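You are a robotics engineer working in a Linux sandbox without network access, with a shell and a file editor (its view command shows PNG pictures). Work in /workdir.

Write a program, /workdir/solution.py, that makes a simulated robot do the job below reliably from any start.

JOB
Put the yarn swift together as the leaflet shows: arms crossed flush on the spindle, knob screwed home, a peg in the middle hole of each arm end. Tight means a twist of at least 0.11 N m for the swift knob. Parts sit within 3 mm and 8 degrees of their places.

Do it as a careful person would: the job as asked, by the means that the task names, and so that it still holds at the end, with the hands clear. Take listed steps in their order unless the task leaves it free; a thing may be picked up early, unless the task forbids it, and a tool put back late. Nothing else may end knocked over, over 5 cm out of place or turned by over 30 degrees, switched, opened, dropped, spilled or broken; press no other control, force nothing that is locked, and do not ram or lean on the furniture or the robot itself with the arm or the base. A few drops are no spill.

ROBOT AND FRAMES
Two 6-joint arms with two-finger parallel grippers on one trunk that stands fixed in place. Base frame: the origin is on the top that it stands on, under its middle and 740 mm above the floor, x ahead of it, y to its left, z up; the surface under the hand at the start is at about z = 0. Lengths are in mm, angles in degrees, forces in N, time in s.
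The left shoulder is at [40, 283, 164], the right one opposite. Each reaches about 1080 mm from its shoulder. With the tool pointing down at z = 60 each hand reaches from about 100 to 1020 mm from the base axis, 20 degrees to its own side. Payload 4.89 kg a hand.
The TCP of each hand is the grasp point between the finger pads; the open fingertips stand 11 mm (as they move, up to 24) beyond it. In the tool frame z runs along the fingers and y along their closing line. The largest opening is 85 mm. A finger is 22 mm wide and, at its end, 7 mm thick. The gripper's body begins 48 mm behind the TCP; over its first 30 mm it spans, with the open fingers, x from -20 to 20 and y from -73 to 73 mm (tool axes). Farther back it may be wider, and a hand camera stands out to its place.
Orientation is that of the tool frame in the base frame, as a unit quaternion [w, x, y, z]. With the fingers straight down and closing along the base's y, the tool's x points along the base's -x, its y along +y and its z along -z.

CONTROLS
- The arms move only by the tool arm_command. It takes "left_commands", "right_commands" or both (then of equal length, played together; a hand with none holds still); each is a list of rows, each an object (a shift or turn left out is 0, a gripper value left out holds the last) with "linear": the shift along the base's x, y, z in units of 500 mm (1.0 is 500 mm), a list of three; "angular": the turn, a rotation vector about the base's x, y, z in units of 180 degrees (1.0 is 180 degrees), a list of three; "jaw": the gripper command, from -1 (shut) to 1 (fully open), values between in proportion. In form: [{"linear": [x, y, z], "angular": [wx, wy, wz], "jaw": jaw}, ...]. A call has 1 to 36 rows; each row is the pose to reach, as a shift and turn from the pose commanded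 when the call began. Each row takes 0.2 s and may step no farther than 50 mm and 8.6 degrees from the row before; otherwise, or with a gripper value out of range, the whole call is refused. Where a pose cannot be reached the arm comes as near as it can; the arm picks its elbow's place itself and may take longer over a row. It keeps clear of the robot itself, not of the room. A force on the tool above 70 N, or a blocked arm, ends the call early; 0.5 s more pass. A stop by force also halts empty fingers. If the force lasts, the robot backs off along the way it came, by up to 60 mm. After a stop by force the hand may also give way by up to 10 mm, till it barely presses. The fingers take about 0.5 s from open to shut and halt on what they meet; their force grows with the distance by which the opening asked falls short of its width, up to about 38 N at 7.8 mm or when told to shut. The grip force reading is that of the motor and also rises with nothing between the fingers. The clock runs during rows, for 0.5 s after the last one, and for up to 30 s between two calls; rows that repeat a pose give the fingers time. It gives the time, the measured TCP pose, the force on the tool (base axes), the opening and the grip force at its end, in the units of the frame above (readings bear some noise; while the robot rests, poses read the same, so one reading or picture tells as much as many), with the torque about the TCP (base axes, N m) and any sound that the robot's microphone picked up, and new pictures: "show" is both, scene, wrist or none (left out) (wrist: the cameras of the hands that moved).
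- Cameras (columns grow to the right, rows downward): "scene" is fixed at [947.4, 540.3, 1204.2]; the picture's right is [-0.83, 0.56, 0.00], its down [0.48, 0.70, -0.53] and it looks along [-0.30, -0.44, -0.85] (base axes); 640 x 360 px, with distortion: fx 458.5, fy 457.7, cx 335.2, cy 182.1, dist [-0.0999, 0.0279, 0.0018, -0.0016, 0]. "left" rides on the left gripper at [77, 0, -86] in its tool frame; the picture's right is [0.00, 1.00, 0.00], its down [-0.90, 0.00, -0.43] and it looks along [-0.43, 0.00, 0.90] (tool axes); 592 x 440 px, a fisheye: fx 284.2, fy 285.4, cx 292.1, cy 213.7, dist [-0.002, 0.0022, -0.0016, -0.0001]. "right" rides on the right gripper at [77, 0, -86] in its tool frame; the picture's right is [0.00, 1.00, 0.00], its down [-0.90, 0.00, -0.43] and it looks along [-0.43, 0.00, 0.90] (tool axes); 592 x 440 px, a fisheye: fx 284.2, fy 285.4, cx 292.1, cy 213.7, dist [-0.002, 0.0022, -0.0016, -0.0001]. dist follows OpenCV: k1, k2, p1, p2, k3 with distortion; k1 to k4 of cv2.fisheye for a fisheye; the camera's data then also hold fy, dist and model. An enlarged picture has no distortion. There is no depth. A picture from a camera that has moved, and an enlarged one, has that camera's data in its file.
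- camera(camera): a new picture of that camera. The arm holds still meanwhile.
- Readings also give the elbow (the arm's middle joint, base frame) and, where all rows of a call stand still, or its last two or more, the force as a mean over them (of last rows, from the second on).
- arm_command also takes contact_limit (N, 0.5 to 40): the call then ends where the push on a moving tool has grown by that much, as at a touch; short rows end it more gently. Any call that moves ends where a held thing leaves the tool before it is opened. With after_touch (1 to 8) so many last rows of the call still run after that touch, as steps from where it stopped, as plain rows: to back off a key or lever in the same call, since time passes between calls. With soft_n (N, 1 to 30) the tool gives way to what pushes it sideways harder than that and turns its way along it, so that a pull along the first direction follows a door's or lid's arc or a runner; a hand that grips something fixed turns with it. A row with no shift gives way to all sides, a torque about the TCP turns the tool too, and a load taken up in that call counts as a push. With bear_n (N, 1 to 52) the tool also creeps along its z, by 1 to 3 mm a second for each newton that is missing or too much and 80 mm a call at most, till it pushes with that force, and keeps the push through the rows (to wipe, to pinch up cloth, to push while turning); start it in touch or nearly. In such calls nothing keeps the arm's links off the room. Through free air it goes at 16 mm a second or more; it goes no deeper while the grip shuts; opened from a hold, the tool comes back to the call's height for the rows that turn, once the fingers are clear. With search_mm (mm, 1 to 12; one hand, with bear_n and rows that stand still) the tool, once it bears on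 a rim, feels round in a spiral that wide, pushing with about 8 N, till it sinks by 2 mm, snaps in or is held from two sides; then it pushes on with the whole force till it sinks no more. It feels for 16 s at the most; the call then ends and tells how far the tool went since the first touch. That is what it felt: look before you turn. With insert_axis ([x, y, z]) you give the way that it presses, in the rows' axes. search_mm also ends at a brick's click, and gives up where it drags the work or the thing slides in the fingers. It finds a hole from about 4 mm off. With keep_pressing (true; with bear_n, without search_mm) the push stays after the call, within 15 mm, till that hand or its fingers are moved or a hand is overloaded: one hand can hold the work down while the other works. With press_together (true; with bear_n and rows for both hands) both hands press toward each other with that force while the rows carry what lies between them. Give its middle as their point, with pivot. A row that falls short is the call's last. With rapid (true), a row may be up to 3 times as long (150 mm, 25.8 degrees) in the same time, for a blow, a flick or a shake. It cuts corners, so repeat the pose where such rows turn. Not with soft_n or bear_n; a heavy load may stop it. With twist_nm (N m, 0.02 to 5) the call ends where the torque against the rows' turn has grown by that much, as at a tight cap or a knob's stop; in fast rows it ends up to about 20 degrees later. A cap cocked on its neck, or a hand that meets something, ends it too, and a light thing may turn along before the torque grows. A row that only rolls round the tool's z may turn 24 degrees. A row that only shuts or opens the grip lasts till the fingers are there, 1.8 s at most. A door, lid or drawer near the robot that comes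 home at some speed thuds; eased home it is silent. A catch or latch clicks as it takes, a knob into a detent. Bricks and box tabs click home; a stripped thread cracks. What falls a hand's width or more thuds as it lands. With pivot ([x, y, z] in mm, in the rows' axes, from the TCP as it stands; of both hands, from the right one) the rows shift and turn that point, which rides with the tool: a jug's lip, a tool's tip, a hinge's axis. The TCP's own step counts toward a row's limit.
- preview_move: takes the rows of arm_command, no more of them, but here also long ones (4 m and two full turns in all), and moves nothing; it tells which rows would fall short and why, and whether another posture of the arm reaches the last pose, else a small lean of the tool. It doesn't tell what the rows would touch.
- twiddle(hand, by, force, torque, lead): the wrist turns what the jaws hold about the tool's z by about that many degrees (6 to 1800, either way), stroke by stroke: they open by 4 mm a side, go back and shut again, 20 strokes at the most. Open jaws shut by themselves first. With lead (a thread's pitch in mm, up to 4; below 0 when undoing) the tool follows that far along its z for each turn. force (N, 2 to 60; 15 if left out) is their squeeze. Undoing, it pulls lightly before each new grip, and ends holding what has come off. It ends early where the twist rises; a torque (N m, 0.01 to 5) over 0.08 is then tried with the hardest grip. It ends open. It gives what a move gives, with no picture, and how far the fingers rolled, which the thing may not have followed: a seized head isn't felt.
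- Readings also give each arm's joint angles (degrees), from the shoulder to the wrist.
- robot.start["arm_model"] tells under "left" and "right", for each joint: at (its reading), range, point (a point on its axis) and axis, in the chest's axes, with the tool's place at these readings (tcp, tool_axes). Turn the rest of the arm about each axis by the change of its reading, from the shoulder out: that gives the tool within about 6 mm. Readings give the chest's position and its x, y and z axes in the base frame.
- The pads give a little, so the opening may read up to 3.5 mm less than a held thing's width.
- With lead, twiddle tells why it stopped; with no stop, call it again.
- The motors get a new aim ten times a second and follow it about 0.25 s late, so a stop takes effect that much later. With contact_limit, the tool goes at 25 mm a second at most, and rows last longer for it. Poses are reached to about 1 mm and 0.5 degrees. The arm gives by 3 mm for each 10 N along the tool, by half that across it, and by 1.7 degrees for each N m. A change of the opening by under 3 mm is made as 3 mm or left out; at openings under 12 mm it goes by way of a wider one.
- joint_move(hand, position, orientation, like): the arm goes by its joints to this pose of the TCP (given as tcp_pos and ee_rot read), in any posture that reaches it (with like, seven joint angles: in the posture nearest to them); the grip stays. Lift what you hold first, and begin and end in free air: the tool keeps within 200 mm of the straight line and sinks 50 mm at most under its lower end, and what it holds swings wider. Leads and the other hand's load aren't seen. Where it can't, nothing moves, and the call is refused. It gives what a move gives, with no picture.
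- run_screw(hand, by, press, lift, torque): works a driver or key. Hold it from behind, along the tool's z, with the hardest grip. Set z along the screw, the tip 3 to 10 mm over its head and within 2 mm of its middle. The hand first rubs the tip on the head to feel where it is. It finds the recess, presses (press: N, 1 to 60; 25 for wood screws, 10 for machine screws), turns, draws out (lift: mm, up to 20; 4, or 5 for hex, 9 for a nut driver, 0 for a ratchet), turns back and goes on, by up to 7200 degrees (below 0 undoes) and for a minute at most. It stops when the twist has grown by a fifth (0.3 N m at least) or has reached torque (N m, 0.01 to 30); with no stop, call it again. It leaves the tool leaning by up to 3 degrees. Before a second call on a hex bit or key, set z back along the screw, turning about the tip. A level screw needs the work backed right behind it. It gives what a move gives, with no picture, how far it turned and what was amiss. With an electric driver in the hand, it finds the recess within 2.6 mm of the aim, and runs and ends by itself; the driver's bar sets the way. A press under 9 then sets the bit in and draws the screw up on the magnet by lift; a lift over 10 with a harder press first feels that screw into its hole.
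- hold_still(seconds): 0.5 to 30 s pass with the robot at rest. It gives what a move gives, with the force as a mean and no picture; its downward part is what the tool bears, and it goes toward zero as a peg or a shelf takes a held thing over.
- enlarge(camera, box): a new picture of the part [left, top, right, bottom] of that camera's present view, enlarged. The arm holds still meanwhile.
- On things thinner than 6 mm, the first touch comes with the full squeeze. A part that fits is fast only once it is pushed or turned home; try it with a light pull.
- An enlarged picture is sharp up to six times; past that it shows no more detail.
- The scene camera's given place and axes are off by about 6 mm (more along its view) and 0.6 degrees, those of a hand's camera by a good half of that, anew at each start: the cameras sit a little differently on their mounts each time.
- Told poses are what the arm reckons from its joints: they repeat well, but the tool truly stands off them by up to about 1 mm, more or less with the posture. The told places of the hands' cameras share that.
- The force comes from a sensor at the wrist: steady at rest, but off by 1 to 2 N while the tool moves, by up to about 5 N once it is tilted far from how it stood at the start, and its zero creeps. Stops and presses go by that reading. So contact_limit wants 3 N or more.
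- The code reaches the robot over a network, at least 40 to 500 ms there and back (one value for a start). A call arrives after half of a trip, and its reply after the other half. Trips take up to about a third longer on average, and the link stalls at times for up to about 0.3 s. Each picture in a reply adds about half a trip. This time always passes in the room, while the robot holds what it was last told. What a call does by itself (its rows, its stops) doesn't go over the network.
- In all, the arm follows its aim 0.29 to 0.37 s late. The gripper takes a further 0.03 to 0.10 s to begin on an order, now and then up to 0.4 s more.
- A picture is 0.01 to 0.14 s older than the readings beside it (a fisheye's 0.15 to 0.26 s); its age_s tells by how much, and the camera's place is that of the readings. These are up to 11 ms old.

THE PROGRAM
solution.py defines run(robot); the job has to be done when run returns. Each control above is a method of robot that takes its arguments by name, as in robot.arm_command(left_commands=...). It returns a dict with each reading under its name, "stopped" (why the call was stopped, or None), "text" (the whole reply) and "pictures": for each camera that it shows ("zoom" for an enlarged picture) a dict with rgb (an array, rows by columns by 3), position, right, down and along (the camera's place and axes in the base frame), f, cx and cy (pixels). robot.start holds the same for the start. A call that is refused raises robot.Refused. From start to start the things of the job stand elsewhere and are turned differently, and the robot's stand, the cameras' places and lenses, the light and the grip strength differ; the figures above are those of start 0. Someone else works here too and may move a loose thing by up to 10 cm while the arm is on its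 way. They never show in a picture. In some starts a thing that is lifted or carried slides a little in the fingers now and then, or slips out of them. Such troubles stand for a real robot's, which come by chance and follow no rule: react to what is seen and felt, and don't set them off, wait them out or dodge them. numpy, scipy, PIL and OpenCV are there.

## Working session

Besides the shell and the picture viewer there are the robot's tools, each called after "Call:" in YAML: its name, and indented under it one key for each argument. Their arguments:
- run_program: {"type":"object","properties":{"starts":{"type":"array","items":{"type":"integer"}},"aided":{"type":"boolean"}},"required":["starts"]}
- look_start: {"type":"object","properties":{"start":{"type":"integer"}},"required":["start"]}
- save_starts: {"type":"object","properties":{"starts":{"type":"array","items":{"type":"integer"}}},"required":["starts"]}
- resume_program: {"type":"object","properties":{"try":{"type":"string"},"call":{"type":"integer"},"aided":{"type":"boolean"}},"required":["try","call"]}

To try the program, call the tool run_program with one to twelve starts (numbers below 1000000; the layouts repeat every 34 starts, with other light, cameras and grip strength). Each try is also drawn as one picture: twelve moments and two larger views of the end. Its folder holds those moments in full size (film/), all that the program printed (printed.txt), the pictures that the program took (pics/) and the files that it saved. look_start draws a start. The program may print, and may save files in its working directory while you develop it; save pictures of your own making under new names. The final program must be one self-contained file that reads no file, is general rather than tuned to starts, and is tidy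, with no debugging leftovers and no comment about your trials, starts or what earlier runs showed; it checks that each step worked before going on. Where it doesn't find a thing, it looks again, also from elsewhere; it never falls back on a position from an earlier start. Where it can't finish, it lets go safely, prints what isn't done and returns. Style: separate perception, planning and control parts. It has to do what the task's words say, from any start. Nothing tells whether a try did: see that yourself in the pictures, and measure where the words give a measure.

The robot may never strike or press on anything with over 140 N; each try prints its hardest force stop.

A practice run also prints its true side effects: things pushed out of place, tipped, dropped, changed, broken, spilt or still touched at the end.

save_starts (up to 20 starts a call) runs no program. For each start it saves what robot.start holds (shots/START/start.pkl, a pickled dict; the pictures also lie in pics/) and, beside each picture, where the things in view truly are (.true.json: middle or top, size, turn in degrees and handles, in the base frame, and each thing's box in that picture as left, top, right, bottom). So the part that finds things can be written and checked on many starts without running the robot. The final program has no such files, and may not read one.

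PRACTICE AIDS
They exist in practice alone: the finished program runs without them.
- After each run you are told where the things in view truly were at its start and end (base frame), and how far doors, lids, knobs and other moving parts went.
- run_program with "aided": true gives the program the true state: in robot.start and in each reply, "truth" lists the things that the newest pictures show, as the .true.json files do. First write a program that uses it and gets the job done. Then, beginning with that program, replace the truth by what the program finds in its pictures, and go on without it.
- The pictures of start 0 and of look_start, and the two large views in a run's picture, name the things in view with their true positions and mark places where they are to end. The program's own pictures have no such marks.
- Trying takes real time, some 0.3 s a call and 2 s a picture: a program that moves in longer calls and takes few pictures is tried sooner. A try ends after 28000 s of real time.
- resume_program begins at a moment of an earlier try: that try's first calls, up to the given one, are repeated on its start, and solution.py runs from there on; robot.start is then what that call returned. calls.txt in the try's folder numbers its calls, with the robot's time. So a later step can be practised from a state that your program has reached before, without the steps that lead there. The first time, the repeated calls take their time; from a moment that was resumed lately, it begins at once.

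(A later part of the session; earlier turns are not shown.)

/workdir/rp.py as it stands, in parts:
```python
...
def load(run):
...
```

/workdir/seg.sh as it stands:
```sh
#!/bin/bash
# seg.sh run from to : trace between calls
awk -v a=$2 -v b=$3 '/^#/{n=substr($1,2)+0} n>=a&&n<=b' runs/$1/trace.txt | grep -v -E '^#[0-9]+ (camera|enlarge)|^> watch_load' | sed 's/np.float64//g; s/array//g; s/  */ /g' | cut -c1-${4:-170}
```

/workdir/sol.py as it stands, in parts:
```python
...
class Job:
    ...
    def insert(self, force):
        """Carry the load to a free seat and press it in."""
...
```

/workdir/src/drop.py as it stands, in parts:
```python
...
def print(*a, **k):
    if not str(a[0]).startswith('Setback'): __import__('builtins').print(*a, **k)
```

```bash
cd /workdir && cat > tmp/u2.py <<'E'
import sys; sys.path.insert(0,'/workdir')
import os; os.chdir('/workdir')
import pickle
for run,a,b in (('022_start22',495,600),('022_start3',700,756)):
    L=pickle.load(open(f'runs/{run}/rec.pkl','rb')); last=None
    print(run)
    for i in range(a,b):
        r=L[i][2]
        if isinstance(r,dict) and r.get('truth'):
            t=[(x['centre'],x['tilt']) for x in r['truth'] if x['name']=='swift peg' and abs(x['centre'][2]-87)>2]
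            if t!=last: print(i,t)
            last=t
E
python3 tmp/u2.py; ./seg.sh 022_start22 536 600 190 | grep -v "fit:"
```

```text
022_start22
495 [([455.0, 282.0, 55.0], 0), ([1056.0, 73.0, -731.0], 89)]
499 [([455.0, 282.0, 76.0], 0), ([1056.0, 73.0, -731.0], 89)]
501 [([430.0, 131.0, 116.0], 0), ([1056.0, 73.0, -731.0], 89)]
502 [([416.0, 1.0, 13.0], 83), ([1056.0, 73.0, -731.0], 89)]
503 [([361.0, 26.0, 9.0], 89), ([1056.0, 73.0, -731.0], 89)]
518 [([361.0, 26.0, 10.0], 90), ([1056.0, 73.0, -731.0], 89)]
519 [([367.0, 25.0, 9.0], 89), ([1056.0, 73.0, -731.0], 89)]
520 [([368.0, 24.0, 9.0], 89), ([1056.0, 73.0, -731.0], 89)]
523 [([368.0, 24.0, 9.0], 90), ([1056.0, 73.0, -731.0], 89)]
524 [([374.0, 23.0, 9.0], 89), ([1056.0, 73.0, -731.0], 89)]
528 [([374.0, 23.0, 9.0], 90), ([1056.0, 73.0, -731.0], 89)]
529 [([380.0, 22.0, 9.0], 89), ([1056.0, 73.0, -731.0], 89)]
530 [([379.0, 22.0, 9.0], 89), ([1056.0, 73.0, -731.0], 89)]
533 [([380.0, 22.0, 9.0], 90), ([1056.0, 73.0, -731.0], 89)]
534 [([385.0, 21.0, 9.0], 89), ([1056.0, 73.0, -731.0], 89)]
551 [([384.0, 21.0, 9.0], 89), ([1056.0, 73.0, -731.0], 89)]
552 [([384.0, 19.0, 30.0], 89), ([1056.0, 73.0, -731.0], 89)]
554 [([419.0, -199.0, 25.0], 87), ([1056.0, 73.0, -731.0], 89)]
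555 [([419.0, -200.0, 12.0], 87), ([1056.0, 73.0, -731.0], 89)]
556 [([419.0, -200.0, 11.0], 87), ([1056.0, 73.0, -731.0], 89)]
558 [([419.0, -200.0, 10.0], 87), ([1056.0, 73.0, -731.0], 89)]
559 [([419.0, -200.0, 9.0], 88), ([1056.0, 73.0, -731.0], 89)]
561 [([419.0, -200.0, 9.0], 89), ([1056.0, 73.0, -731.0], 89)]
578 [([419.0, -199.0, 9.0], 89), ([1056.0, 73.0, -731.0], 89)]
579 [([431.0, -199.0, 27.0], 89), ([1056.0, 73.0, -731.0], 89)]
581 [([645.0, -9.0, 118.0], 0), ([1056.0, 73.0, -731.0], 89)]
584 [([645.0, -7.0, 103.0], 0), ([1056.0, 73.0, -731.0], 89)]
586 [([645.0, -8.0, 104.0], 0), ([1056.0, 73.0, -731.0], 89)]
588 [([393.0, -92.0, 95.0], 4), ([646.0, -8.0, 82.0], 1), ([1056.0, 73.0, -731.0], 89)]
590 [([392.0, -92.0, 94.0], 4), ([646.0, -8.0, 83.0], 1), ([1056.0, 73.0, -731.0], 89)]
591 [([392.0, -91.0, 94.0], 4), ([646.0, -8.0, 83.0], 0), ([1056.0, 73.0, -731.0], 89)]
592 [([1056.0, 73.0, -731.0], 89)]
022_start3
700 [([348.0, -100.0, 9.0], 89)]
731 [([349.0, -100.0, 9.0], 89)]
732 [([344.0, -114.0, 24.0], 89)]
734 [([503.0, -158.0, 131.0], 44)]
735 [([747.0, -246.0, 32.0], 121)]
736 [([799.0, -252.0, -731.0], 89)]
#536 t1110.7 l n6 [374.4, -18.5, 117.3] j6=-80.0 F[-0.51, -1.29, 0.47] T[0.19, -0.03, 0.0] w45.5 g0.0 
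> mount peg
> survey 
#537 t1115.9 l n22 [464.7, 50.2, 400.6] j6=28.3 F[-0.64, -0.97, 0.46] T[0.11, -0.09, 0.01] w45.5 g0.0 
#539 t1118.7 l n9 [465.1, 235.0, 399.2] j6=7.2 F[-0.29, -0.91, 0.39] T[0.2, -0.07, 0.01] w45.5 g0.1 
 survey: stand [516 -51 0]; pale arm [516 -51 41]; dark arm [516 -51 41]; knob [516 -51 51]; peg [388 -94 38]; peg [475 77 38]; peg [401 64 -2]; board [528 242 0]; board [ 489 -367 0]; leafl
#541 t1124.8 l n12 [391.8, 37.1, 205.8] j6=33.7 F[-0.14, -1.95, 0.36] T[0.22, -0.01, 0.02] w45.5 g0.2 
#543 t1127.3 l n7 [392.7, -72.7, 204.8] j6=43.0 F[-0.32, -1.68, 0.6] T[0.17, -0.03, 0.01] w45.5 g0.2 
 best: peg [404.98 65.49 7.95] h-23.6 t[ 81.7 -36.2] o0.98 e0.91 n478
 plan_grasp: left [379.2 7.3 27.6] [([ 5., -2., 0.]), (-114.0)] direct False
> pick peg
#545 t1134.4 l n24 [377.0, 2.5, 87.5] j6=-73.5 F[-0.38, -1.29, 0.56] T[0.16, -0.08, 0.03] w30.4 g0.1 
#547 t1136.2 l n3 [377.9, 3.1, 75.9] j6=-73.8 F[-0.15, -1.1, 0.75] T[0.13, -0.04, 0.04] w30.4 g0.2 
#548 t1139.3 l n12 [378.4, 7.3, 30.5] j6=-74.7 F[-0.25, -1.12, 0.92] T[0.18, -0.02, 0.03] w30.4 g0.1 
#550 t1141.1 l n3 [379.0, 8.4, 27.3] j6=-74.3 F[-0.64, -0.72, 0.67] T[0.08, -0.14, 0.02] w30.4 g0.1 
#551 t1142.7 l n3 [379.0, 8.4, 27.3] j6=-74.3 F[-0.68, -0.74, 0.82] T[0.12, -0.07, 0.03] w13.6 g36.9 
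> lift 
#552 t1144.9 l n7 [378.7, 6.3, 49.2] j6=-74.2 F[-0.83, -0.92, 0.14] T[0.11, -0.1, 0.01] w13.6 g36.3 
 watch_load: [-61.06 -0.02 -24.4 ] h92.5 t[ 0.3 83.4]
> put_down 
 plan_rest: [ 432.4 -199.6 28.3] [([ 0., 3., -0.]), (0.0)]
#554 t1156.3 l n30 [432.2, -199.7, 44.9] j6=47.5 F[-0.24, -1.38, 0.44] T[0.22, -0.02, 0.01] w13.6 g36.5 
#555 t1158.5 l n7 [432.3, -199.8, 30.7] j6=47.7 F[-0.43, -0.85, 0.7] T[0.15, -0.07, 0.01] w13.6 g36.9 
#556 t1159.8 l n3 [432.2, -199.8, 29.9] j6=47.7 F[-0.53, -1.17, 0.7] T[0.18, -0.07, 0.0] w13.6 g36.6 
#557 t1161.3 l n3 [432.3, -199.8, 30.0] j6=47.7 F[-0.56, -1.16, 0.65] T[0.16, -0.11, 0.0] w13.6 g37.0 
#558 t1162.7 l n3 [432.3, -199.8, 28.8] j6=47.7 F[-0.47, -0.94, 0.4] T[0.11, -0.06, 0.0] w13.6 g36.9 
#559 t1164.1 l n3 [432.3, -199.8, 28.6] j6=47.7 F[-0.25, -0.83, 2.57] T[0.09, 0.03, 0.01] w13.6 g36.5 
#560 t1165.5 l n3 [432.4, -199.9, 28.4] j6=47.6 F[-0.26, -0.59, 4.84] T[0.14, 0.16, -0.01] w13.6 g36.6 
#561 t1167.5 l n3 [432.4, -199.8, 28.3] j6=47.6 F[-0.34, -0.93, 0.42] T[0.12, -0.06, 0.01] w24.4 g0.2 
#562 t1170.2 l n10 [435.3, -200.2, 71.9] j6=47.5 F[-0.53, -1.04, 0.47] T[0.18, -0.08, -0.01] w24.4 g0.0 
> mount peg
> survey 
#563 t1174.1 l n15 [509.7, 60.3, 369.5] j6=25.0 F[-0.58, -1.25, 0.69] T[0.21, -0.09, 0.01] w24.4 g0.0 
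#565 t1177.1 l n10 [579.7, 259.9, 370.2] j6=3.1 F[-0.18, -1.02, 0.27] T[0.18, -0.06, 0.01] w24.4 g0.0 
 survey: stand [516 -51 0]; pale arm [516 -51 41]; dark arm [516 -51 41]; knob [516 -51 51]; peg [388 -93 38]; peg [475 77 38]; peg [ 369 -199 10]; board [530 242 0]; board [ 490 -365 0]; le
#567 t1183.8 l n16 [484.7, -143.9, 204.7] j6=42.0 F[-0.39, -1.64, 0.48] T[0.14, -0.05, 0.02] w24.4 g0.1 
#569 t1186.3 l n7 [484.1, -253.4, 205.1] j6=48.3 F[-0.38, -1.45, 0.64] T[0.15, -0.03, 0.02] w24.4 g0.0 
 best: peg [ 369.98 -199.94 8.51] h0.1 t[-0.3 89.7] o0.98 e0.90 n470
 plan_grasp: right [ 445.9 -199.6 28.7] [([-0., 35., 0.]), (0.0)] direct True
> pick peg
#571 t1192.3 l n22 [330.1, 245.3, 649.9] j6=8.4 F[-0.93, -0.91, 0.47] T[0.21, -0.07, 0.0] w24.4 g0.0 
#572 t1197.1 r n19 [480.0, -199.7, 78.4] j6=7.0 F[0.51, -0.59, -1.05] T[0.01, 0.08, -0.04] w29.9 g0.1 
#574 t1198.8 r n3 [472.8, -198.3, 68.3] j6=7.2 F[0.3, -1.01, -0.64] T[0.08, 0.09, -0.07] w29.9 g0.0 
#575 t1201.8 r n11 [447.9, -197.8, 31.2] j6=7.3 F[0.28, -0.63, -0.51] T[0.08, 0.12, -0.07] w29.9 g0.0 
#577 t1203.6 r n3 [445.2, -198.9, 29.8] j6=7.6 F[0.25, -0.94, -0.49] T[0.1, 0.11, -0.06] w29.9 g0.1 
#578 t1205.2 r n3 [445.2, -198.9, 29.8] j6=7.6 F[0.27, -0.92, -0.41] T[0.12, 0.12, -0.08] w13.6 g36.5 
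> lift 
#579 t1207.4 r n7 [457.6, -198.4, 47.7] j6=7.4 F[-0.29, -0.86, -0.9] T[0.08, 0.04, -0.06] w13.6 g37.2 
> insert 
 watch_load: [-49.96 0.48 -60.12] h0.1 t[-0.2 54.9]
#581 t1214.2 r n26 [652.5, -28.5, 144.1] j6=-110.4 F[-0.86, -1.26, 0.38] T[0.04, 0.01, -0.09] w13.6 g37.0 
> align 
 watch_load: [-49.93 -0.03 -59.98] h0.1 t[-0.2 54.1]
#584 t1216.9 r n4 [652.6, -26.1, 129.3] j6=-109.8 F[-0.85, -1.29, 0.8] T[-0.03, -0.02, -0.07] w13.6 g37.0 
 watch_load: [-49.8 0.1 -59.79] h0.1 t[-0.3 54.3]
#586 t1218.7 r n3 [653.1, -27.5, 130.5] j6=-110.0 F[-0.77, -1.29, 0.47] T[0.04, 0.01, -0.06] w13.6 g36.3 
 watch_load: [-50. 0.1 -59.6] h0.1 t[-0.3 54.3]
> drive 
#588 t1223.1 r n16 [653.8, -27.3, 107.6] j6=-110.4 F[-1.31, -1.45, 6.5] T[0.15, 0.18, -0.05] w14.0 g37.0 
 drive: True miss [ 0.83 -5.55 0.52]
#589 t1224.5 r n3 [653.8, -27.0, 107.7] j6=-110.3 F[-1.41, -1.47, 10.77] T[0.16, 0.17, -0.06] w14.0 g37.9 
#590 t1225.9 r n3 [653.5, -27.1, 108.9] j6=-109.8 F[-0.56, -0.93, 4.37] T[0.04, 0.04, -0.1] w14.0 g36.2 
#591 t1227.3 r n3 [653.5, -27.9, 109.1] j6=-109.9 F[0.12, -0.27, 3.15] T[0.11, 0.01, -0.12] w14.0 g36.5 
#592 t1229.0 r n3 [652.9, -27.6, 108.1] j6=-109.8 F[-0.73, -1.12, 0.99] T[0.03, -0.01, -0.09] w24.8 g0.1 
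#593 t1230.8 r n5 [659.1, -46.4, 122.8] j6=-112.4 F[-1.14, -1.11, 0.22] T[0.03, -0.01, -0.11] w24.8 g0.0 
> accept peg
 accept: True
> survey 
#595 t1236.8 r n24 [465.6, -50.2, 400.4] j6=28.5 F[0.22, -0.07, -0.53] T[-0.04, 0.09, -0.03] w24.8 g0.0 
#597 t1239.6 r n9 [464.4, -234.9, 399.8] j6=6.8 F[0.06, -0.48, -0.54] T[-0.06, 0.06, 0.0] w24.8 g0.0 
 survey: stand [515 -50 0]; pale arm [515 -50 41]; dark arm [515 -50 41]; knob [515 -50 51]; peg [387 -91 38]; peg [475 79 38]; peg [644 -8 38]; board [528 242 0]; board [ 489 -369 0]; leafl
> make_room 
> turn_cross 
 plan_grasp: right [524.7 -79.3 59.5] [([ 0., 0., -0.]), (-72.0)] direct True
> pick dark arm
#599 t1247.0 r n15 [524.9, -79.3, 119.1] j6=95.4 F[0.46, 0.13, -0.48] T[0.01, 0.04, 0.01] w43.7 g0.1 
! pick: the dark arm is no longer where it was
```

```bash
cd /workdir && ./seg.sh 022_start3 700 756 190 | grep -v "fit:"
```

```text
#700 t1368.3 l n3 [607.2, 5.6, 114.1] j6=-16.4 F[-0.19, -1.63, 2.25] T[0.44, 0.1, 0.21] w24.7 g0.1 
#701 t1370.1 l n5 [594.5, 17.3, 131.7] j6=-17.0 F[0.17, -1.25, 0.9] T[0.35, 0.14, 0.12] w24.7 g0.0 
> accept peg
 accept: True
> survey 
#703 t1374.3 l n14 [464.7, 49.7, 400.2] j6=28.4 F[-1.28, 0.49, 0.87] T[-0.03, -0.11, -0.07] w24.7 g0.0 
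#705 t1377.1 l n9 [464.4, 235.0, 399.6] j6=7.0 F[-0.72, 0.76, 0.94] T[-0.03, -0.07, -0.05] w24.7 g0.2 
 survey: stand [ 529 -106 0]; pale arm [ 529 -106 41]; dark arm [ 529 -106 41]; knob [ 529 -106 52]; peg [ 436 -204 38]; peg [431 -13 38]; peg [621 -7 38]; peg [361 -54 16]; board [508 195 0
> make_room 
> turn_cross 
 plan_grasp: right [506.2 -84.5 59.5] [([-0., 0., 0.]), (137.0)] direct True
> pick dark arm
#707 t1383.5 l n12 [330.7, 245.1, 649.8] j6=8.2 F[-1.2, 0.11, 1.75] T[-0.01, -0.06, -0.05] w24.7 g0.0 
#708 t1389.5 r n25 [506.4, -84.7, 119.7] j6=-113.7 F[-0.97, 0.58, 0.72] T[-0.01, -0.18, 0.02] w44.5 g0.1 
! pick: the dark arm is no longer where it was
#710 t1391.4 r n3 [506.4, -84.7, 119.7] j6=-113.7 F[-1.42, 0.41, 0.94] T[-0.05, -0.21, 0.02] w55.1 g0.0 
! turn_cross: the dark arm is no longer where it was
! make_room: the dark arm is no longer where it was
> free_hand 
#711 t1393.8 r n8 [506.3, -84.9, 164.6] j6=-113.7 F[-1.47, 0.28, 0.98] T[-0.04, -0.19, 0.0] w55.1 g0.1 
> mount peg
> survey 
#712 t1399.6 r n25 [510.3, -59.6, 369.6] j6=25.2 F[-1.08, -0.08, 0.79] T[0.01, -0.14, 0.03] w55.1 g0.0 
#714 t1402.6 r n10 [580.1, -260.5, 370.5] j6=2.8 F[-1.04, -0.27, 0.83] T[-0.06, -0.14, 0.03] w55.1 g0.1 
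 survey: stand [ 528 -106 0]; pale arm [ 528 -106 41]; dark arm [ 528 -106 41]; knob [ 528 -106 52]; peg [ 435 -204 38]; peg [430 -13 38]; peg [621 -9 38]; board [508 189 0]; board [ 496 -41
> survey 
#716 t1408.0 r n8 [464.3, -234.5, 399.8] j6=7.4 F[-1.24, 0.18, 0.76] T[0.0, -0.1, -0.01] w55.1 g0.0 
#718 t1410.8 r n9 [465.2, -49.9, 399.6] j6=28.2 F[-1.26, 0.81, 1.0] T[-0.04, -0.24, 0.02] w55.1 g0.0 
 survey: stand [ 528 -107 0]; pale arm [ 528 -107 41]; dark arm [ 528 -107 41]; knob [ 528 -107 52]; peg [ 436 -205 38]; peg [431 -14 38]; peg [621 -9 38]; peg [361 -55 13]; board [508 189 0
#720 t1416.5 r n10 [362.4, -87.3, 205.2] j6=30.4 F[-0.69, 0.24, 0.86] T[-0.02, -0.12, 0.03] w55.1 g0.0 
#722 t1418.9 r n7 [362.4, -197.0, 204.9] j6=15.4 F[-1.08, -0.02, 0.47] T[-0.13, -0.17, 0.02] w55.1 g0.0 
 best: peg [361.41 -52.39 7.76] h-15.2 t[ 86. -23.7] o0.98 e0.94 n480
 plan_grasp: left [ 339.9 -130.2 27.3] [([ 43., -12., 0.]), (-105.0)] direct True
> pick peg
#724 t1424.3 r n16 [329.5, -245.0, 649.9] j6=8.4 F[-1.74, -0.41, 1.25] T[0.07, -0.15, -0.01] w55.1 g0.0 
#725 t1429.7 l n22 [328.6, -170.8, 70.0] j6=-31.9 F[-0.05, 0.91, 2.9] T[-0.51, 0.12, -0.09] w29.6 g0.1 
#727 t1431.3 l n3 [330.5, -162.7, 61.9] j6=-32.7 F[-0.18, 0.54, 2.72] T[-0.4, 0.04, -0.12] w29.6 g0.1 
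#728 t1434.5 l n12 [339.4, -132.4, 30.0] j6=-34.0 F[-0.23, 0.81, 3.46] T[-0.51, 0.07, -0.11] w29.6 g0.0 
#730 t1436.2 l n3 [340.2, -130.3, 28.0] j6=-34.1 F[-0.11, 1.22, 2.64] T[-0.49, 0.07, -0.13] w29.6 g0.0 
#731 t1437.8 l n3 [340.6, -129.8, 27.8] j6=-34.2 F[-0.6, 1.14, 2.55] T[-0.44, 0.03, -0.15] w13.5 g30.2 
> lift 
#732 t1440.0 l n7 [335.8, -144.5, 43.5] j6=-33.4 F[-0.37, 1.32, 1.87] T[-0.4, 0.01, -0.18] w13.5 g29.9 
> insert 
 watch_load: [-43. -0.33 -70.88] h101.0 t[-0.1 44.6]
#734 t1444.9 l n17 [490.3, -170.3, 163.8] j6=-13.3 F[-0.53, -0.72, 1.63] T[0.06, 0.0, 0.01] w13.5 g29.8 
DROP peg from [ 502. -188. 160.]
#735 t1447.2 l n8 [608.8, -190.2, 148.4] j6=9.0 F[-0.6, -1.2, 1.8] T[0.3, 0.09, 0.19] w27.6 g0.0 
#736 t1448.6 l n3 [608.8, -190.2, 148.2] j6=9.0 F[-0.65, -1.25, 1.85] T[0.31, 0.09, 0.18] w30.7 g0.0 ['heard: thud, thud']
! insert: dropped
! mount: dropped
> free_hand 
#737 t1451.0 l n8 [581.3, -175.6, 180.3] j6=9.5 F[-0.16, -1.68, 1.49] T[0.37, 0.16, 0.2] w30.7 g0.0 
> mount peg
> survey 
#738 t1454.4 l n13 [464.9, 50.2, 400.2] j6=28.4 F[-1.37, -0.08, 1.16] T[0.13, -0.09, -0.06] w30.7 g0.0 
#740 t1457.2 l n9 [464.9, 234.7, 400.1] j6=6.6 F[-1.19, 0.28, 0.97] T[0.08, -0.17, -0.05] w30.7 g0.2 
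 survey: stand [ 528 -106 0]; pale arm [ 529 -106 41]; dark arm [ 529 -106 41]; knob [ 528 -106 52]; peg [ 436 -204 38]; peg [430 -13 38]; peg [621 -7 38]; board [508 194 0]; leaflet [272 -2
> survey 
#742 t1462.5 l n8 [580.1, 260.3, 369.4] j6=2.9 F[-0.98, -0.12, 1.02] T[0.04, -0.19, -0.05] w30.7 g0.1 
#744 t1465.5 l n10 [509.6, 60.3, 370.1] j6=25.4 F[-1.41, -0.09, 1.17] T[-0.08, -0.2, -0.05] w30.7 g0.1 
 survey: stand [ 529 -105 0]; pale arm [ 529 -106 41]; dark arm [ 529 -106 41]; knob [ 529 -105 52]; peg [ 436 -204 38]; peg [431 -13 38]; peg [621 -7 38]; board [509 195 0]; leaflet [272 -2
> survey 
#746 t1472.1 l n14 [329.9, 244.1, 649.9] j6=8.7 F[-1.76, 0.39, 0.9] T[0.0, -0.16, -0.04] w30.7 g0.1 
#747 t1475.3 r n12 [465.5, -234.8, 400.8] j6=7.2 F[-1.12, 0.42, 0.81] T[-0.03, -0.25, 0.02] w55.1 g0.0 
#749 t1478.1 r n9 [464.6, -49.7, 399.3] j6=28.4 F[-1.28, 0.68, 0.96] T[0.04, -0.23, 0.01] w55.1 g0.1 
 survey: stand [ 528 -107 0]; pale arm [ 528 -107 41]; dark arm [ 528 -107 41]; knob [ 528 -107 52]; peg [ 436 -205 38]; peg [431 -14 38]; peg [621 -9 38]; board [508 189 0]; board [ 496 -41
> survey 
#751 t1483.3 r n6 [509.8, -61.1, 370.1] j6=25.0 F[-1.13, 0.43, 0.68] T[-0.08, -0.24, 0.03] w55.1 g0.0 
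#753 t1486.3 r n10 [580.7, -259.7, 370.4] j6=2.8 F[-1.47, -0.03, 0.95] T[-0.04, -0.2, 0.0] w55.1 g0.2 
 survey: stand [ 528 -106 0]; pale arm [ 528 -106 41]; dark arm [ 528 -106 41]; knob [ 528 -106 52]; peg [ 436 -204 38]; peg [431 -13 38]; peg [621 -9 38]; board [508 189 0]; board [ 496 -41
> make_room 
> turn_cross 
 plan_grasp: right [506. -85. 59.5] [([-0., 0., 0.]), (136.0)] direct True
> pick dark arm
#755 t1495.4 r n25 [505.9, -85.1, 119.4] j6=-113.6 F[-1.35, 0.33, 0.79] T[-0.02, -0.21, 0.02] w44.5 g0.1 
! pick: the dark arm is no longer where it was
```

```bash
cd /workdir && ./seg.sh 022_start22 598 601 190; ./seg.sh 022_start27 172 175 190;  ./seg.sh 022_start13 652 662 190; cat > tmp/u3.py <<'E'
import sys; sys.path.insert(0,'/workdir')
import os; os.chdir('/workdir')
import pickle
for run,a,b in (('022_start27',385,700),('022_start22',380,500)):
    L=pickle.load(open(f'runs/{run}/rec.pkl','rb')); last=None
    print(run)
    for i in range(a,min(b,len(L))):
        r=L[i][2]
        if isinstance(r,dict) and r.get('truth'):
            t=[(tuple(map(int,x['centre'])),x['tilt']) for x in r['truth'] if x['name']=='swift peg' and (80<x['centre'][2]<97 or x['centre'][2]<0)]
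            if t!=last: print(i,t)
            last=t
E
python3 tmp/u3.py | cut -c1-140 | awk 'NR%1==0' | head -90
```

```text
 fit: pale armx6 [512.01 -52.03 41. ] h16.0 t[-0. 0.] o0.68 e0.75 n3043
 fit: standx1 [512. -52. 0.] h18.2 t[0. 0.] o0.57 e0.71 n174
 fit: standx7 [515.39 -49.74 0.02] h20.1 t[0. 0.] o0.89 e0.94 n3156
 survey: stand [515 -50 0]; pale arm [515 -50 41]; dark arm [515 -50 41]; knob [515 -50 51]; peg [387 -91 38]; peg [475 79 38]; peg [644 -8 38]; board [528 242 0]; board [ 489 -369 0]; leafl
> make_room 
> turn_cross 
 plan_grasp: right [524.7 -79.3 59.5] [([ 0., 0., -0.]), (-72.0)] direct True
> pick dark arm
#599 t1247.0 r n15 [524.9, -79.3, 119.1] j6=95.4 F[0.46, 0.13, -0.48] T[0.01, 0.04, 0.01] w43.7 g0.1 
 fit: dark armx1 [515.26 -49.6 41.03] h-72.9 t[-0.1 0. ] o0.00 e0.48 n92
! pick: the dark arm is no longer where it was
#601 t1248.9 r n3 [524.9, -79.4, 119.1] j6=95.4 F[0.17, -0.2, -0.21] T[0.01, 0.05, 0.01] w54.7 g0.0 
! turn_cross: the dark arm is no longer where it was
! make_room: the dark arm is no longer where it was
> free_hand 
 best: dark arm [477.79 368.98 8.87] h16.0 t[-0. 0.1] o0.97 e0.94 n1860
 best: dark arm [477.79 369.06 9.18] h16.0 t[0.2 0. ] o0.99 e0.89 n835
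FORCED
> make_room dark arm
 plan_drag: left [508. 378. 42.] [([ 0., -0., 0.]), (0.0)] way [1. 0. 0.]
> turn_cross 
 plan_grasp: left [484.1 -97.6 59.5] [([-0., 0., 0.]), (-69.0)] direct True
> pick pale arm
#173 t387.4 l n18 [483.8, -97.7, 119.3] j6=-30.2 F[0.27, -0.44, 0.15] T[-0.04, -0.01, 0.0] w44.4 g0.1 
 fit: pale armx1 [472.61 -68.06 41.02] h111.1 t[-0.3 0. ] o0.00 e0.65 n237
! pick: the pale arm is no longer where it was
#175 t389.9 l n3 [483.8, -97.7, 119.4] j6=-30.2 F[0.08, 0.08, 0.17] T[-0.02, 0.02, 0.0] w55.2 g0.0 
! turn_cross: the pale arm is no longer where it was
! make_room: the pale arm is no longer where it was
! mount: the pale arm is no longer where it was
> free_hand 
 fit: pale armx6 [496.08 -91.93 41. ] h-23.9 t[0. 0.] o0.76 e0.82 n3247
 fit: standx1 [496. -92. 0.] h60.0 t[0. 0.] o0.50 e0.89 n135
 fit: standx7 [496.89 -95.08 -0.03] h59.3 t[-0. -0.] o0.86 e0.93 n3385
 survey: stand [497 -95 0]; pale arm [497 -95 41]; dark arm [497 -95 41]; knob [497 -95 51]; peg [ 441 -218 38]; peg [374 -39 38]; peg [553 28 38]; peg [ 590 -118 10]; board [508 264 0]; boa
> make_room 
> turn_cross 
 plan_grasp: left [ 484. -123.2 59.5] [([ 0., 0., -0.]), (-115.0)] direct True
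> pick dark arm
#653 t1505.7 l n21 [484.5, -122.5, 119.4] j6=-73.7 F[1.28, -1.87, 0.51] T[0.17, 0.17, 0.01] w43.6 g0.0 
 fit: dark armx1 [496.97 -94.67 41.13] h65.5 t[ 0.1 -0. ] o0.81 e0.83 n93
#655 t1508.2 l n3 [483.7, -123.5, 108.4] j6=-73.6 F[0.79, -1.71, 0.51] T[0.22, 0.07, 0.03] w43.6 g0.0 
#656 t1511.7 l n12 [484.6, -122.6, 62.6] j6=-73.8 F[1.6, -1.99, 0.41] T[0.24, 0.22, 0.01] w43.6 g0.1 
 fit: dark armx1 [496.96 -94.65 41.24] h65.5 t[ 0. -0.] o0.83 e0.79 n82
#658 t1514.2 l n3 [484.5, -122.7, 59.6] j6=-73.8 F[1.55, -1.58, 0.0] T[0.21, 0.23, 0.02] w43.6 g0.0 
#659 t1516.2 l n3 [484.5, -122.9, 59.9] j6=-73.7 F[1.29, -1.21, 0.47] T[0.14, 0.17, 0.02] w28.1 g33.0 
#660 t1519.5 l n11 [502.4, -125.2, 59.7] j6=-39.8 F[0.77, -1.94, 0.12] T[0.19, 0.11, 0.01] w28.1 g32.6 
#661 t1521.4 l n3 [502.4, -125.2, 59.6] j6=-39.8 F[0.65, -1.69, -0.18] T[0.19, 0.09, 0.02] w39.2 g0.0 
#662 t1524.3 l n9 [502.3, -125.0, 119.6] j6=-39.8 F[1.3, -1.33, -0.32] T[0.15, 0.16, 0.0] w39.2 g0.1 
> survey 
022_start27
385 []
429 [((522, -194, 82), 1)]
430 [((521, -194, 82), 1)]
431 [((522, -194, 83), 1)]
432 [((521, -194, 83), 1)]
433 [((520, -192, 87), 2)]
484 [((521, -192, 87), 2), ((598, -15, 85), 2)]
485 [((521, -192, 87), 2), ((599, -15, 85), 2)]
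487 [((521, -192, 87), 2), ((597, -15, 89), 3)]
569 [((523, -191, 87), 2), ((349, -115, 84), 3), ((596, -15, 94), 4)]
570 [((523, -191, 87), 2), ((349, -115, 84), 3), ((596, -16, 94), 4)]
572 [((523, -191, 87), 2), ((350, -114, 88), 4), ((597, -15, 89), 3)]
653 [((523, -188, 95), 5), ((349, -112, 88), 6), ((596, -13, 90), 5), ((424, 59, 82), 1)]
654 [((523, -188, 95), 5), ((349, -112, 88), 6), ((596, -13, 90), 5), ((423, 59, 82), 1)]
655 [((523, -188, 94), 4), ((349, -112, 88), 6), ((596, -13, 89), 5), ((424, 59, 83), 1)]
656 [((524, -189, 92), 4), ((350, -113, 88), 6), ((596, -13, 89), 4), ((423, 59, 84), 1)]
657 [((524, -190, 87), 2), ((350, -115, 88), 4), ((597, -15, 89), 3), ((423, 57, 87), 2)]
022_start22
380 []
403 [((1056, 77, -727), 94)]
404 [((1056, 73, -731), 89)]
427 [((388, -93, 82), 0), ((1056, 73, -731), 89)]
429 [((388, -92, 83), 0), ((1056, 73, -731), 89)]
431 [((390, -92, 87), 2), ((1056, 73, -731), 89)]
476 [((390, -92, 87), 2), ((1056, 73, -731), 89), ((476, 79, 83), 0)]
477 [((390, -92, 87), 2), ((1056, 73, -731), 89), ((476, 78, 83), 0)]
478 [((390, -92, 87), 2), ((1056, 73, -731), 89), ((475, 78, 83), 0)]
479 [((390, -92, 87), 2), ((1056, 73, -731), 89), ((476, 78, 83), 0)]
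480 [((390, -92, 87), 2), ((1056, 73, -731), 89), ((476, 77, 87), 2)]
```

```bash
cd /workdir && cat > tmp/u4.py <<'E'
import sys; sys.path.insert(0,'/workdir')
import os; os.chdir('/workdir')
import pickle,glob
for d in sorted(glob.glob('runs/01[5-9]*')+glob.glob('runs/02[0-2]*')):
    if not os.path.exists(d+'/rec.pkl'): continue
    L=pickle.load(open(d+'/rec.pkl','rb')); 
    T=[r['truth'] for n,k,r in L if isinstance(r,dict) and r.get('truth')]
    if not T: continue
    t=T[-1]
    if len(L)<350: continue
    print(d[5:],[(x['name'][:4],x['centre'][2],x['tilt']) for x in t if x['name'] in('pale arm','dark arm')],[(int(x['centre'][2]),x['tilt']) for x in t if x['name']=='swift peg'])
E
python3 tmp/u4.py; ./seg.sh 022_start27 476 493 200;  ./seg.sh 022_start27 566 574 200
```

```text
019_start22 [('pale', 41.0, 0), ('dark', 41.0, 0)] [(87, 2), (87, 1), (87, 2), (87, 2)]
019_start29 [('pale', 41.0, 0), ('dark', 41.0, 0)] [(87, 1), (87, 2), (87, 2), (87, 2)]
019_start33 [('pale', 41.0, 0), ('dark', 41.0, 0)] [(87, 2), (55, 0), (87, 2), (19, 103)]
019_start7 [('pale', 41.0, 0), ('dark', 41.0, 0)] [(87, 1), (87, 2), (87, 2), (87, 2)]
020_start1 [('pale', 41.0, 0), ('dark', 41.0, 0)] [(9, 89), (87, 1), (87, 2), (87, 4)]
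020_start13 [('pale', 41.0, 0), ('dark', 41.0, 0)] [(9, 89), (88, 5), (9, 89), (9, 89)]
020_start27 [('pale', 41.0, 0), ('dark', 41.0, 0)] [(55, 0), (55, 0), (55, 0), (55, 0)]
020_start30 [('pale', 41.0, 0), ('dark', 41.0, 0)] [(87, 3), (87, 2), (87, 1), (87, 1)]
020_start9 [('pale', 41.0, 0), ('dark', 41.0, 0)] [(-731, 89), (87, 2), (87, 1), (87, 1)]
022_start1 [('pale', 41.0, 0), ('dark', 41.0, 0)] [(87, 2), (87, 3), (87, 2), (87, 2)]
022_start13 [('pale', 41.0, 0), ('dark', 41.0, 0)] [(87, 2), (87, 2), (87, 2), (87, 2)]
022_start15 [('pale', 9.0, 180), ('dark', 27.0, 0)] [(55, 0), (55, 0), (55, 0), (55, 0)]
022_start22 [('pale', 41.0, 0), ('dark', 41.0, 0)] [(87, 2), (87, 2), (-731, 89), (87, 2)]
022_start24 [('pale', 41.0, 0), ('dark', 41.0, 0)] [(87, 2), (87, 3), (87, 2), (87, 1)]
022_start25 [('pale', 41.0, 0), ('dark', 41.0, 0)] [(87, 1), (87, 3), (87, 2), (87, 2)]
022_start27 [('pale', 41.0, 0), ('dark', 41.0, 0)] [(87, 2), (88, 4), (89, 3), (87, 2)]
022_start3 [('pale', 41.0, 0), ('dark', 41.0, 0)] [(87, 2), (-731, 89), (87, 2), (87, 2)]
 fit: standx5 [473.16 -66.84 0.08] h19.5 t[-0. 0.] o0.87 e0.93 n910
> align 
 fit: pegx1 [598.84 -19.96 68.81] h10.7 t[0.5 0.3] o0.87 e0.96 n110
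 watch_load: [-50. -0.22 -61.51] h85.4 t[ 0.2 55.2]
 fit: dark armx1 [474.11 -68.35 40.98] h21.7 t[-0. 0.] o0.52 e0.89 n149
#478 t1066.8 l n4 [592.5, 2.6, 130.6] j6=-43.7 F[0.91, -1.19, 1.65] T[0.34, 0.11, -0.14] w14.0 g19.4 
 fit: pegx1 [599.33 -18.77 54.07] h11.8 t[0.7 0.6] o0.90 e0.97 n114
 watch_load: [-49.83 -0.37 -62.27] h85.7 t[-0.1 55.9]
 fit: dark armx1 [474.34 -68.22 41.04] h21.8 t[-0. -0.] o0.59 e0.93 n199
#480 t1068.9 l n3 [592.6, 3.5, 130.2] j6=-43.6 F[0.71, -1.22, 1.47] T[0.26, 0.06, -0.11] w14.0 g19.8 
 fit: pegx1 [600.58 -19.27 53.83] h11.8 t[ 0. -0.2] o0.87 e0.96 n111
 watch_load: [-49.73 -0.63 -62.77] h85.8 t[-0.2 55.8]
 fit: dark armx1 [474.23 -68.56 41.05] h21.8 t[-0. -0.] o0.59 e0.93 n199
#482 t1070.9 l n3 [592.1, 4.4, 131.1] j6=-43.6 F[0.6, -1.15, 1.27] T[0.3, 0.06, -0.09] w14.0 g19.6 
 fit: pegx1 [599.76 -18.89 54.73] h11.8 t[-0.4 0.3] o0.87 e0.96 n116
 watch_load: [-49.59 -0.5 -63.03] h85.9 t[-0.4 55.7]
 fit: dark armx1 [474.38 -68.53 41.05] h21.8 t[-0. -0.] o0.58 e0.93 n198
> drive 
#484 t1075.5 l n16 [591.7, 4.5, 111.2] j6=-43.5 F[0.67, -1.12, 4.21] T[0.26, -0.05, -0.05] w14.0 g19.6 
 drive: True miss [ 0.67 -3.15 0.51]
#485 t1077.0 l n3 [591.8, 4.7, 111.3] j6=-43.5 F[0.88, -1.42, 4.35] T[0.28, 0.03, -0.08] w14.0 g20.0 
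#486 t1078.5 l n3 [591.9, 4.7, 111.5] j6=-43.6 F[0.8, -1.5, 2.53] T[0.27, 0.04, -0.08] w14.0 g19.9 
#487 t1080.2 l n3 [591.9, 4.7, 111.5] j6=-43.6 F[0.59, -1.41, 1.62] T[0.3, 0.06, -0.09] w24.8 g0.1 
#488 t1082.0 l n5 [584.6, 23.6, 125.0] j6=-46.0 F[0.52, -1.17, 0.98] T[0.22, 0.05, -0.12] w24.8 g0.1 
> accept peg
 fit: dark armx1 [474.22 -68.13 41.04] h22.4 t[-0. -0.] o0.72 e0.94 n208
 fit: pegx1 [599.04 -16.72 39.67] h12.4 t[ 0.2 -1.9] o0.97 e0.93 n148
 accept: False
#490 t1087.6 l n20 [621.4, 38.0, 205.7] j6=22.7 F[-0.02, -0.05, -0.12] T[0.06, 0.0, -0.01] w24.8 g0.1 
#492 t1090.3 l n7 [620.8, -72.1, 204.9] j6=30.7 F[0.29, -0.53, 0.0] T[0.02, 0.03, 0.0] w24.8 g0.2 
 best: peg [598.79 -16.94 39.66] h12.4 t[-1.5 -2.4] o0.95 e0.95 n380
> accept peg
 fit: dark armx1 [473.37 -67.5 41.09] h22.0 t[ 0. -0.] o0.97 e0.91 n304
 fit: pegx1 [598.53 -16.86 39.42] h12.1 t[-1.4 -2.1] o0.95 e0.96 n380
 accept: True
> mount peg
> survey 
 fit: pegx1 [ 347.32 -117.99 54.8 ] h-7.9 t[0.9 0. ] o0.88 e0.96 n110
 watch_load: [-49.95 0.02 -61.82] h85.6 t[ 0.4 56.4]
 fit: dark armx1 [473.15 -67.47 41.09] h22.0 t[-0. 0.] o0.51 e0.91 n185
#567 t1237.0 l n3 [348.5, -93.7, 130.3] j6=-45.8 F[0.37, -1.08, 1.48] T[0.25, -0.06, -0.11] w13.6 g20.0 
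 fit: pegx1 [ 347.98 -117.94 54.16] h-7.8 t[ 0.2 -0.2] o0.86 e0.96 n111
 watch_load: [-50.31 -0.05 -62.08] h85.7 t[ 0.4 56.9]
 fit: dark armx1 [473.11 -67.38 41.06] h22.1 t[-0. 0.] o0.50 e0.93 n184
> drive 
#569 t1241.6 l n16 [349.1, -93.6, 110.0] j6=-45.8 F[0.5, -1.72, 4.63] T[0.12, -0.01, -0.18] w13.6 g20.2 
 drive: True miss [ 0.6 -4.1 0.23]
#570 t1243.1 l n3 [349.2, -93.8, 110.0] j6=-45.8 F[0.36, -1.59, 4.78] T[0.14, -0.02, -0.15] w13.6 g19.8 
#571 t1244.5 l n3 [349.2, -93.8, 110.2] j6=-45.8 F[0.46, -1.38, 2.63] T[0.19, -0.03, -0.13] w13.6 g19.8 
#572 t1246.2 l n3 [349.0, -94.0, 109.3] j6=-45.8 F[0.64, -0.89, 1.49] T[0.21, -0.04, -0.12] w24.8 g0.0 
#573 t1248.1 l n5 [349.0, -73.1, 123.3] j6=-49.1 F[0.64, -1.23, 0.98] T[0.2, 0.01, -0.2] w24.8 g0.1 
> accept peg
 fit: dark armx1 [473.17 -66.85 41.05] h22.0 t[-0. 0.] o0.63 e0.95 n194
 fit: pegx1 [ 348.03 -117.39 38.57] h-8.0 t[0.3 2.1] o0.97 e0.89 n151
 accept: True
> survey 
```

```bash
cd /workdir && python3 - <<'E'
import pickle
for run,ii in (('022_start27',(429,484,569,653)),('022_start22',(427,588))):
    L=pickle.load(open(f'runs/{run}/rec.pkl','rb'))
    for i in ii:
        n,k,r=L[i]
        h='left' if 'left_commands' in k else 'right'
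        print(i,{a:b for a,b in k.items() if 'commands' not in a},r[h+'_contact_force'],r.get(h+'_mean force'),[l for l in r['text'].split('\n') if not l.startswith(('left_','right_','chest','clock'))])
E
```

```text
429 {'bear_n': 11.0, 'insert_axis': [np.float64(-0.0), np.float64(-0.0), np.float64(-1.0)]} [-0.3, 0.8, 10.8] [0.25, 0.69, 5.65] ["left joints allow a turn about the tool's z of: [40.0, -310.0]"]
484 {'bear_n': 11.0, 'insert_axis': [np.float64(-0.0), np.float64(-0.0), np.float64(-1.0)]} [1.7, -1.2, 5.5] [0.67, -1.12, 4.21] ["left joints allow a turn about the tool's z of: [130.0, -220.0]"]
569 {'bear_n': 12.0, 'insert_axis': [np.float64(-0.0), np.float64(-0.0), np.float64(-1.0)]} [0.4, -1.3, 7.2] [0.5, -1.72, 4.63] ["left joints allow a turn about the tool's z of: [130.0, -220.0]"]
653 {'bear_n': 13.0, 'insert_axis': [np.float64(-0.0), np.float64(-0.0), np.float64(-1.0)]} [0.3, 1.4, 13.5] [0.22, 0.66, 6.38] ["left joints allow a turn about the tool's z of: [20.0, -320.0]"]
427 {'bear_n': 11.0, 'insert_axis': [np.float64(-0.0), np.float64(-0.0), np.float64(-1.0)]} [-0.9, -1.0, 10.4] [-0.31, -0.83, 5.61] ["left joints allow a turn about the tool's z of: [150.0, -190.0]"]
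588 {'bear_n': 13.0, 'insert_axis': [np.float64(-0.0), np.float64(-0.0), np.float64(-1.0)]} [-1.5, -1.4, 12.4] [-1.31, -1.45, 6.5] ["right joints allow a turn about the tool's z of: [280.0, -60.0]"]
```

```bash
cd /workdir && for r in runs/019* runs/020* runs/022*; do echo -n "${r#runs/}: "; grep -B1 "accept:" $r/trace.txt | grep -A1 "fit: pegx1" | grep -v '^--' | paste - - | sed -E 's/.*\[ *[-0-9.]+ +[-0-9.]+ +([-0-9.]+) *\] h[-0-9.]+ t\[ *([-0-9.]+) +([-0-9.]+) *\].*accept: (.).*/\1(\2,\3)\4/' | tr '\n' ' '; echo; done
```

```text
019_start0: 37.7(-1.8,0.)T 37.39(-0.9,2.1)T 37.09(0.7,-1.8)T 37.9(2.,0.7)T 
019_start13: 
019_start18: 37.83(-0.9,2.2)T 37.87(2.2,1.1)T 37.84(-2.2,-0.6)T 37.6(0.8,-2.1)T 
019_start22: 38.13(-2.4,-0.1)T 37.95(-0.9,2.1)T 37.41(0.5,-1.5)T 37.62(1.6,0.7)T 
019_start29: 37.94(-2.2,1.)T 37.54(-0.2,-1.8)T 37.61(0.4,2.)T 37.85(1.8,-0.1)T 
019_start33: 37.91(-2.2,1.)T 37.25(0.6,2.2)T 
019_start7: 37.87(-1.,2.1)T 37.37(1.4,-0.7)T 37.61(1.8,1.1)T 37.6(-1.7,-0.7)T 
019_start9: 
020_start1: 38.46(-1.,-2.3)T 37.8(-1.5,0.5)T 38.46(1.1,-0.1)T 
020_start13: 38.02(-1.4,1.3)T 
020_start15: 
020_start27: 
020_start30: 38.43(0.8,-1.3)T 46.9(-1.,-1.5)F 37.61(-2.7,-1.1)T 37.59(-1.2,1.7)T 45.63(-0.4,0.8)F 37.94(0.6,0.6)T 
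020_start9: 37.95(-1.8,0.2)T 37.48(-1.3,-1.2)T 38.4(1.5,-1.3)T 
022_start1: 37.69(-1.8,0.8)T 38.6(1.8,-0.6)T 42.32(0.8,1.9)F 41.79(-1.2,2.5)F 41.73(-1.2,2.5)F 38.63(0.2,1.8)T 38.27(-0.8,-2.1)T 
022_start13: 38.32(-1.4,1.3)T 37.03(-2.,1.)F 39.03(-1.6,1.4)F 37.8(0.7,2.2)T 38.45(1.7,-1.4)T 38.02(0.8,-1.4)T 
022_start15: 
022_start22: 38.08(-0.5,1.7)T 37.56(2.1,0.8)T 38.31(0.8,-1.8)T 
022_start24: 38.07(-2.,-0.5)T 38.28(-1.1,1.8)T 38.06(1.,-2.1)T 37.82(1.4,0.9)T 
022_start25: 37.61(-1.7,0.5)T 37.85(1.1,2.3)T 37.96(-0.,-0.3)F 29.33(1.8,-6.1)F 38.3(0.9,-1.8)T 38.05(1.,-0.2)T 
022_start27: 38.5(-1.6,-1.2)T 39.67(0.2,-1.9)F 39.42(-1.4,-2.1)T 38.57(0.3,2.1)T 38.14(1.9,0.6)T 
022_start3: 37.8(-1.6,1.3)T 38.01(1.4,1.7)T 38.17(1.6,-1.8)T 
```

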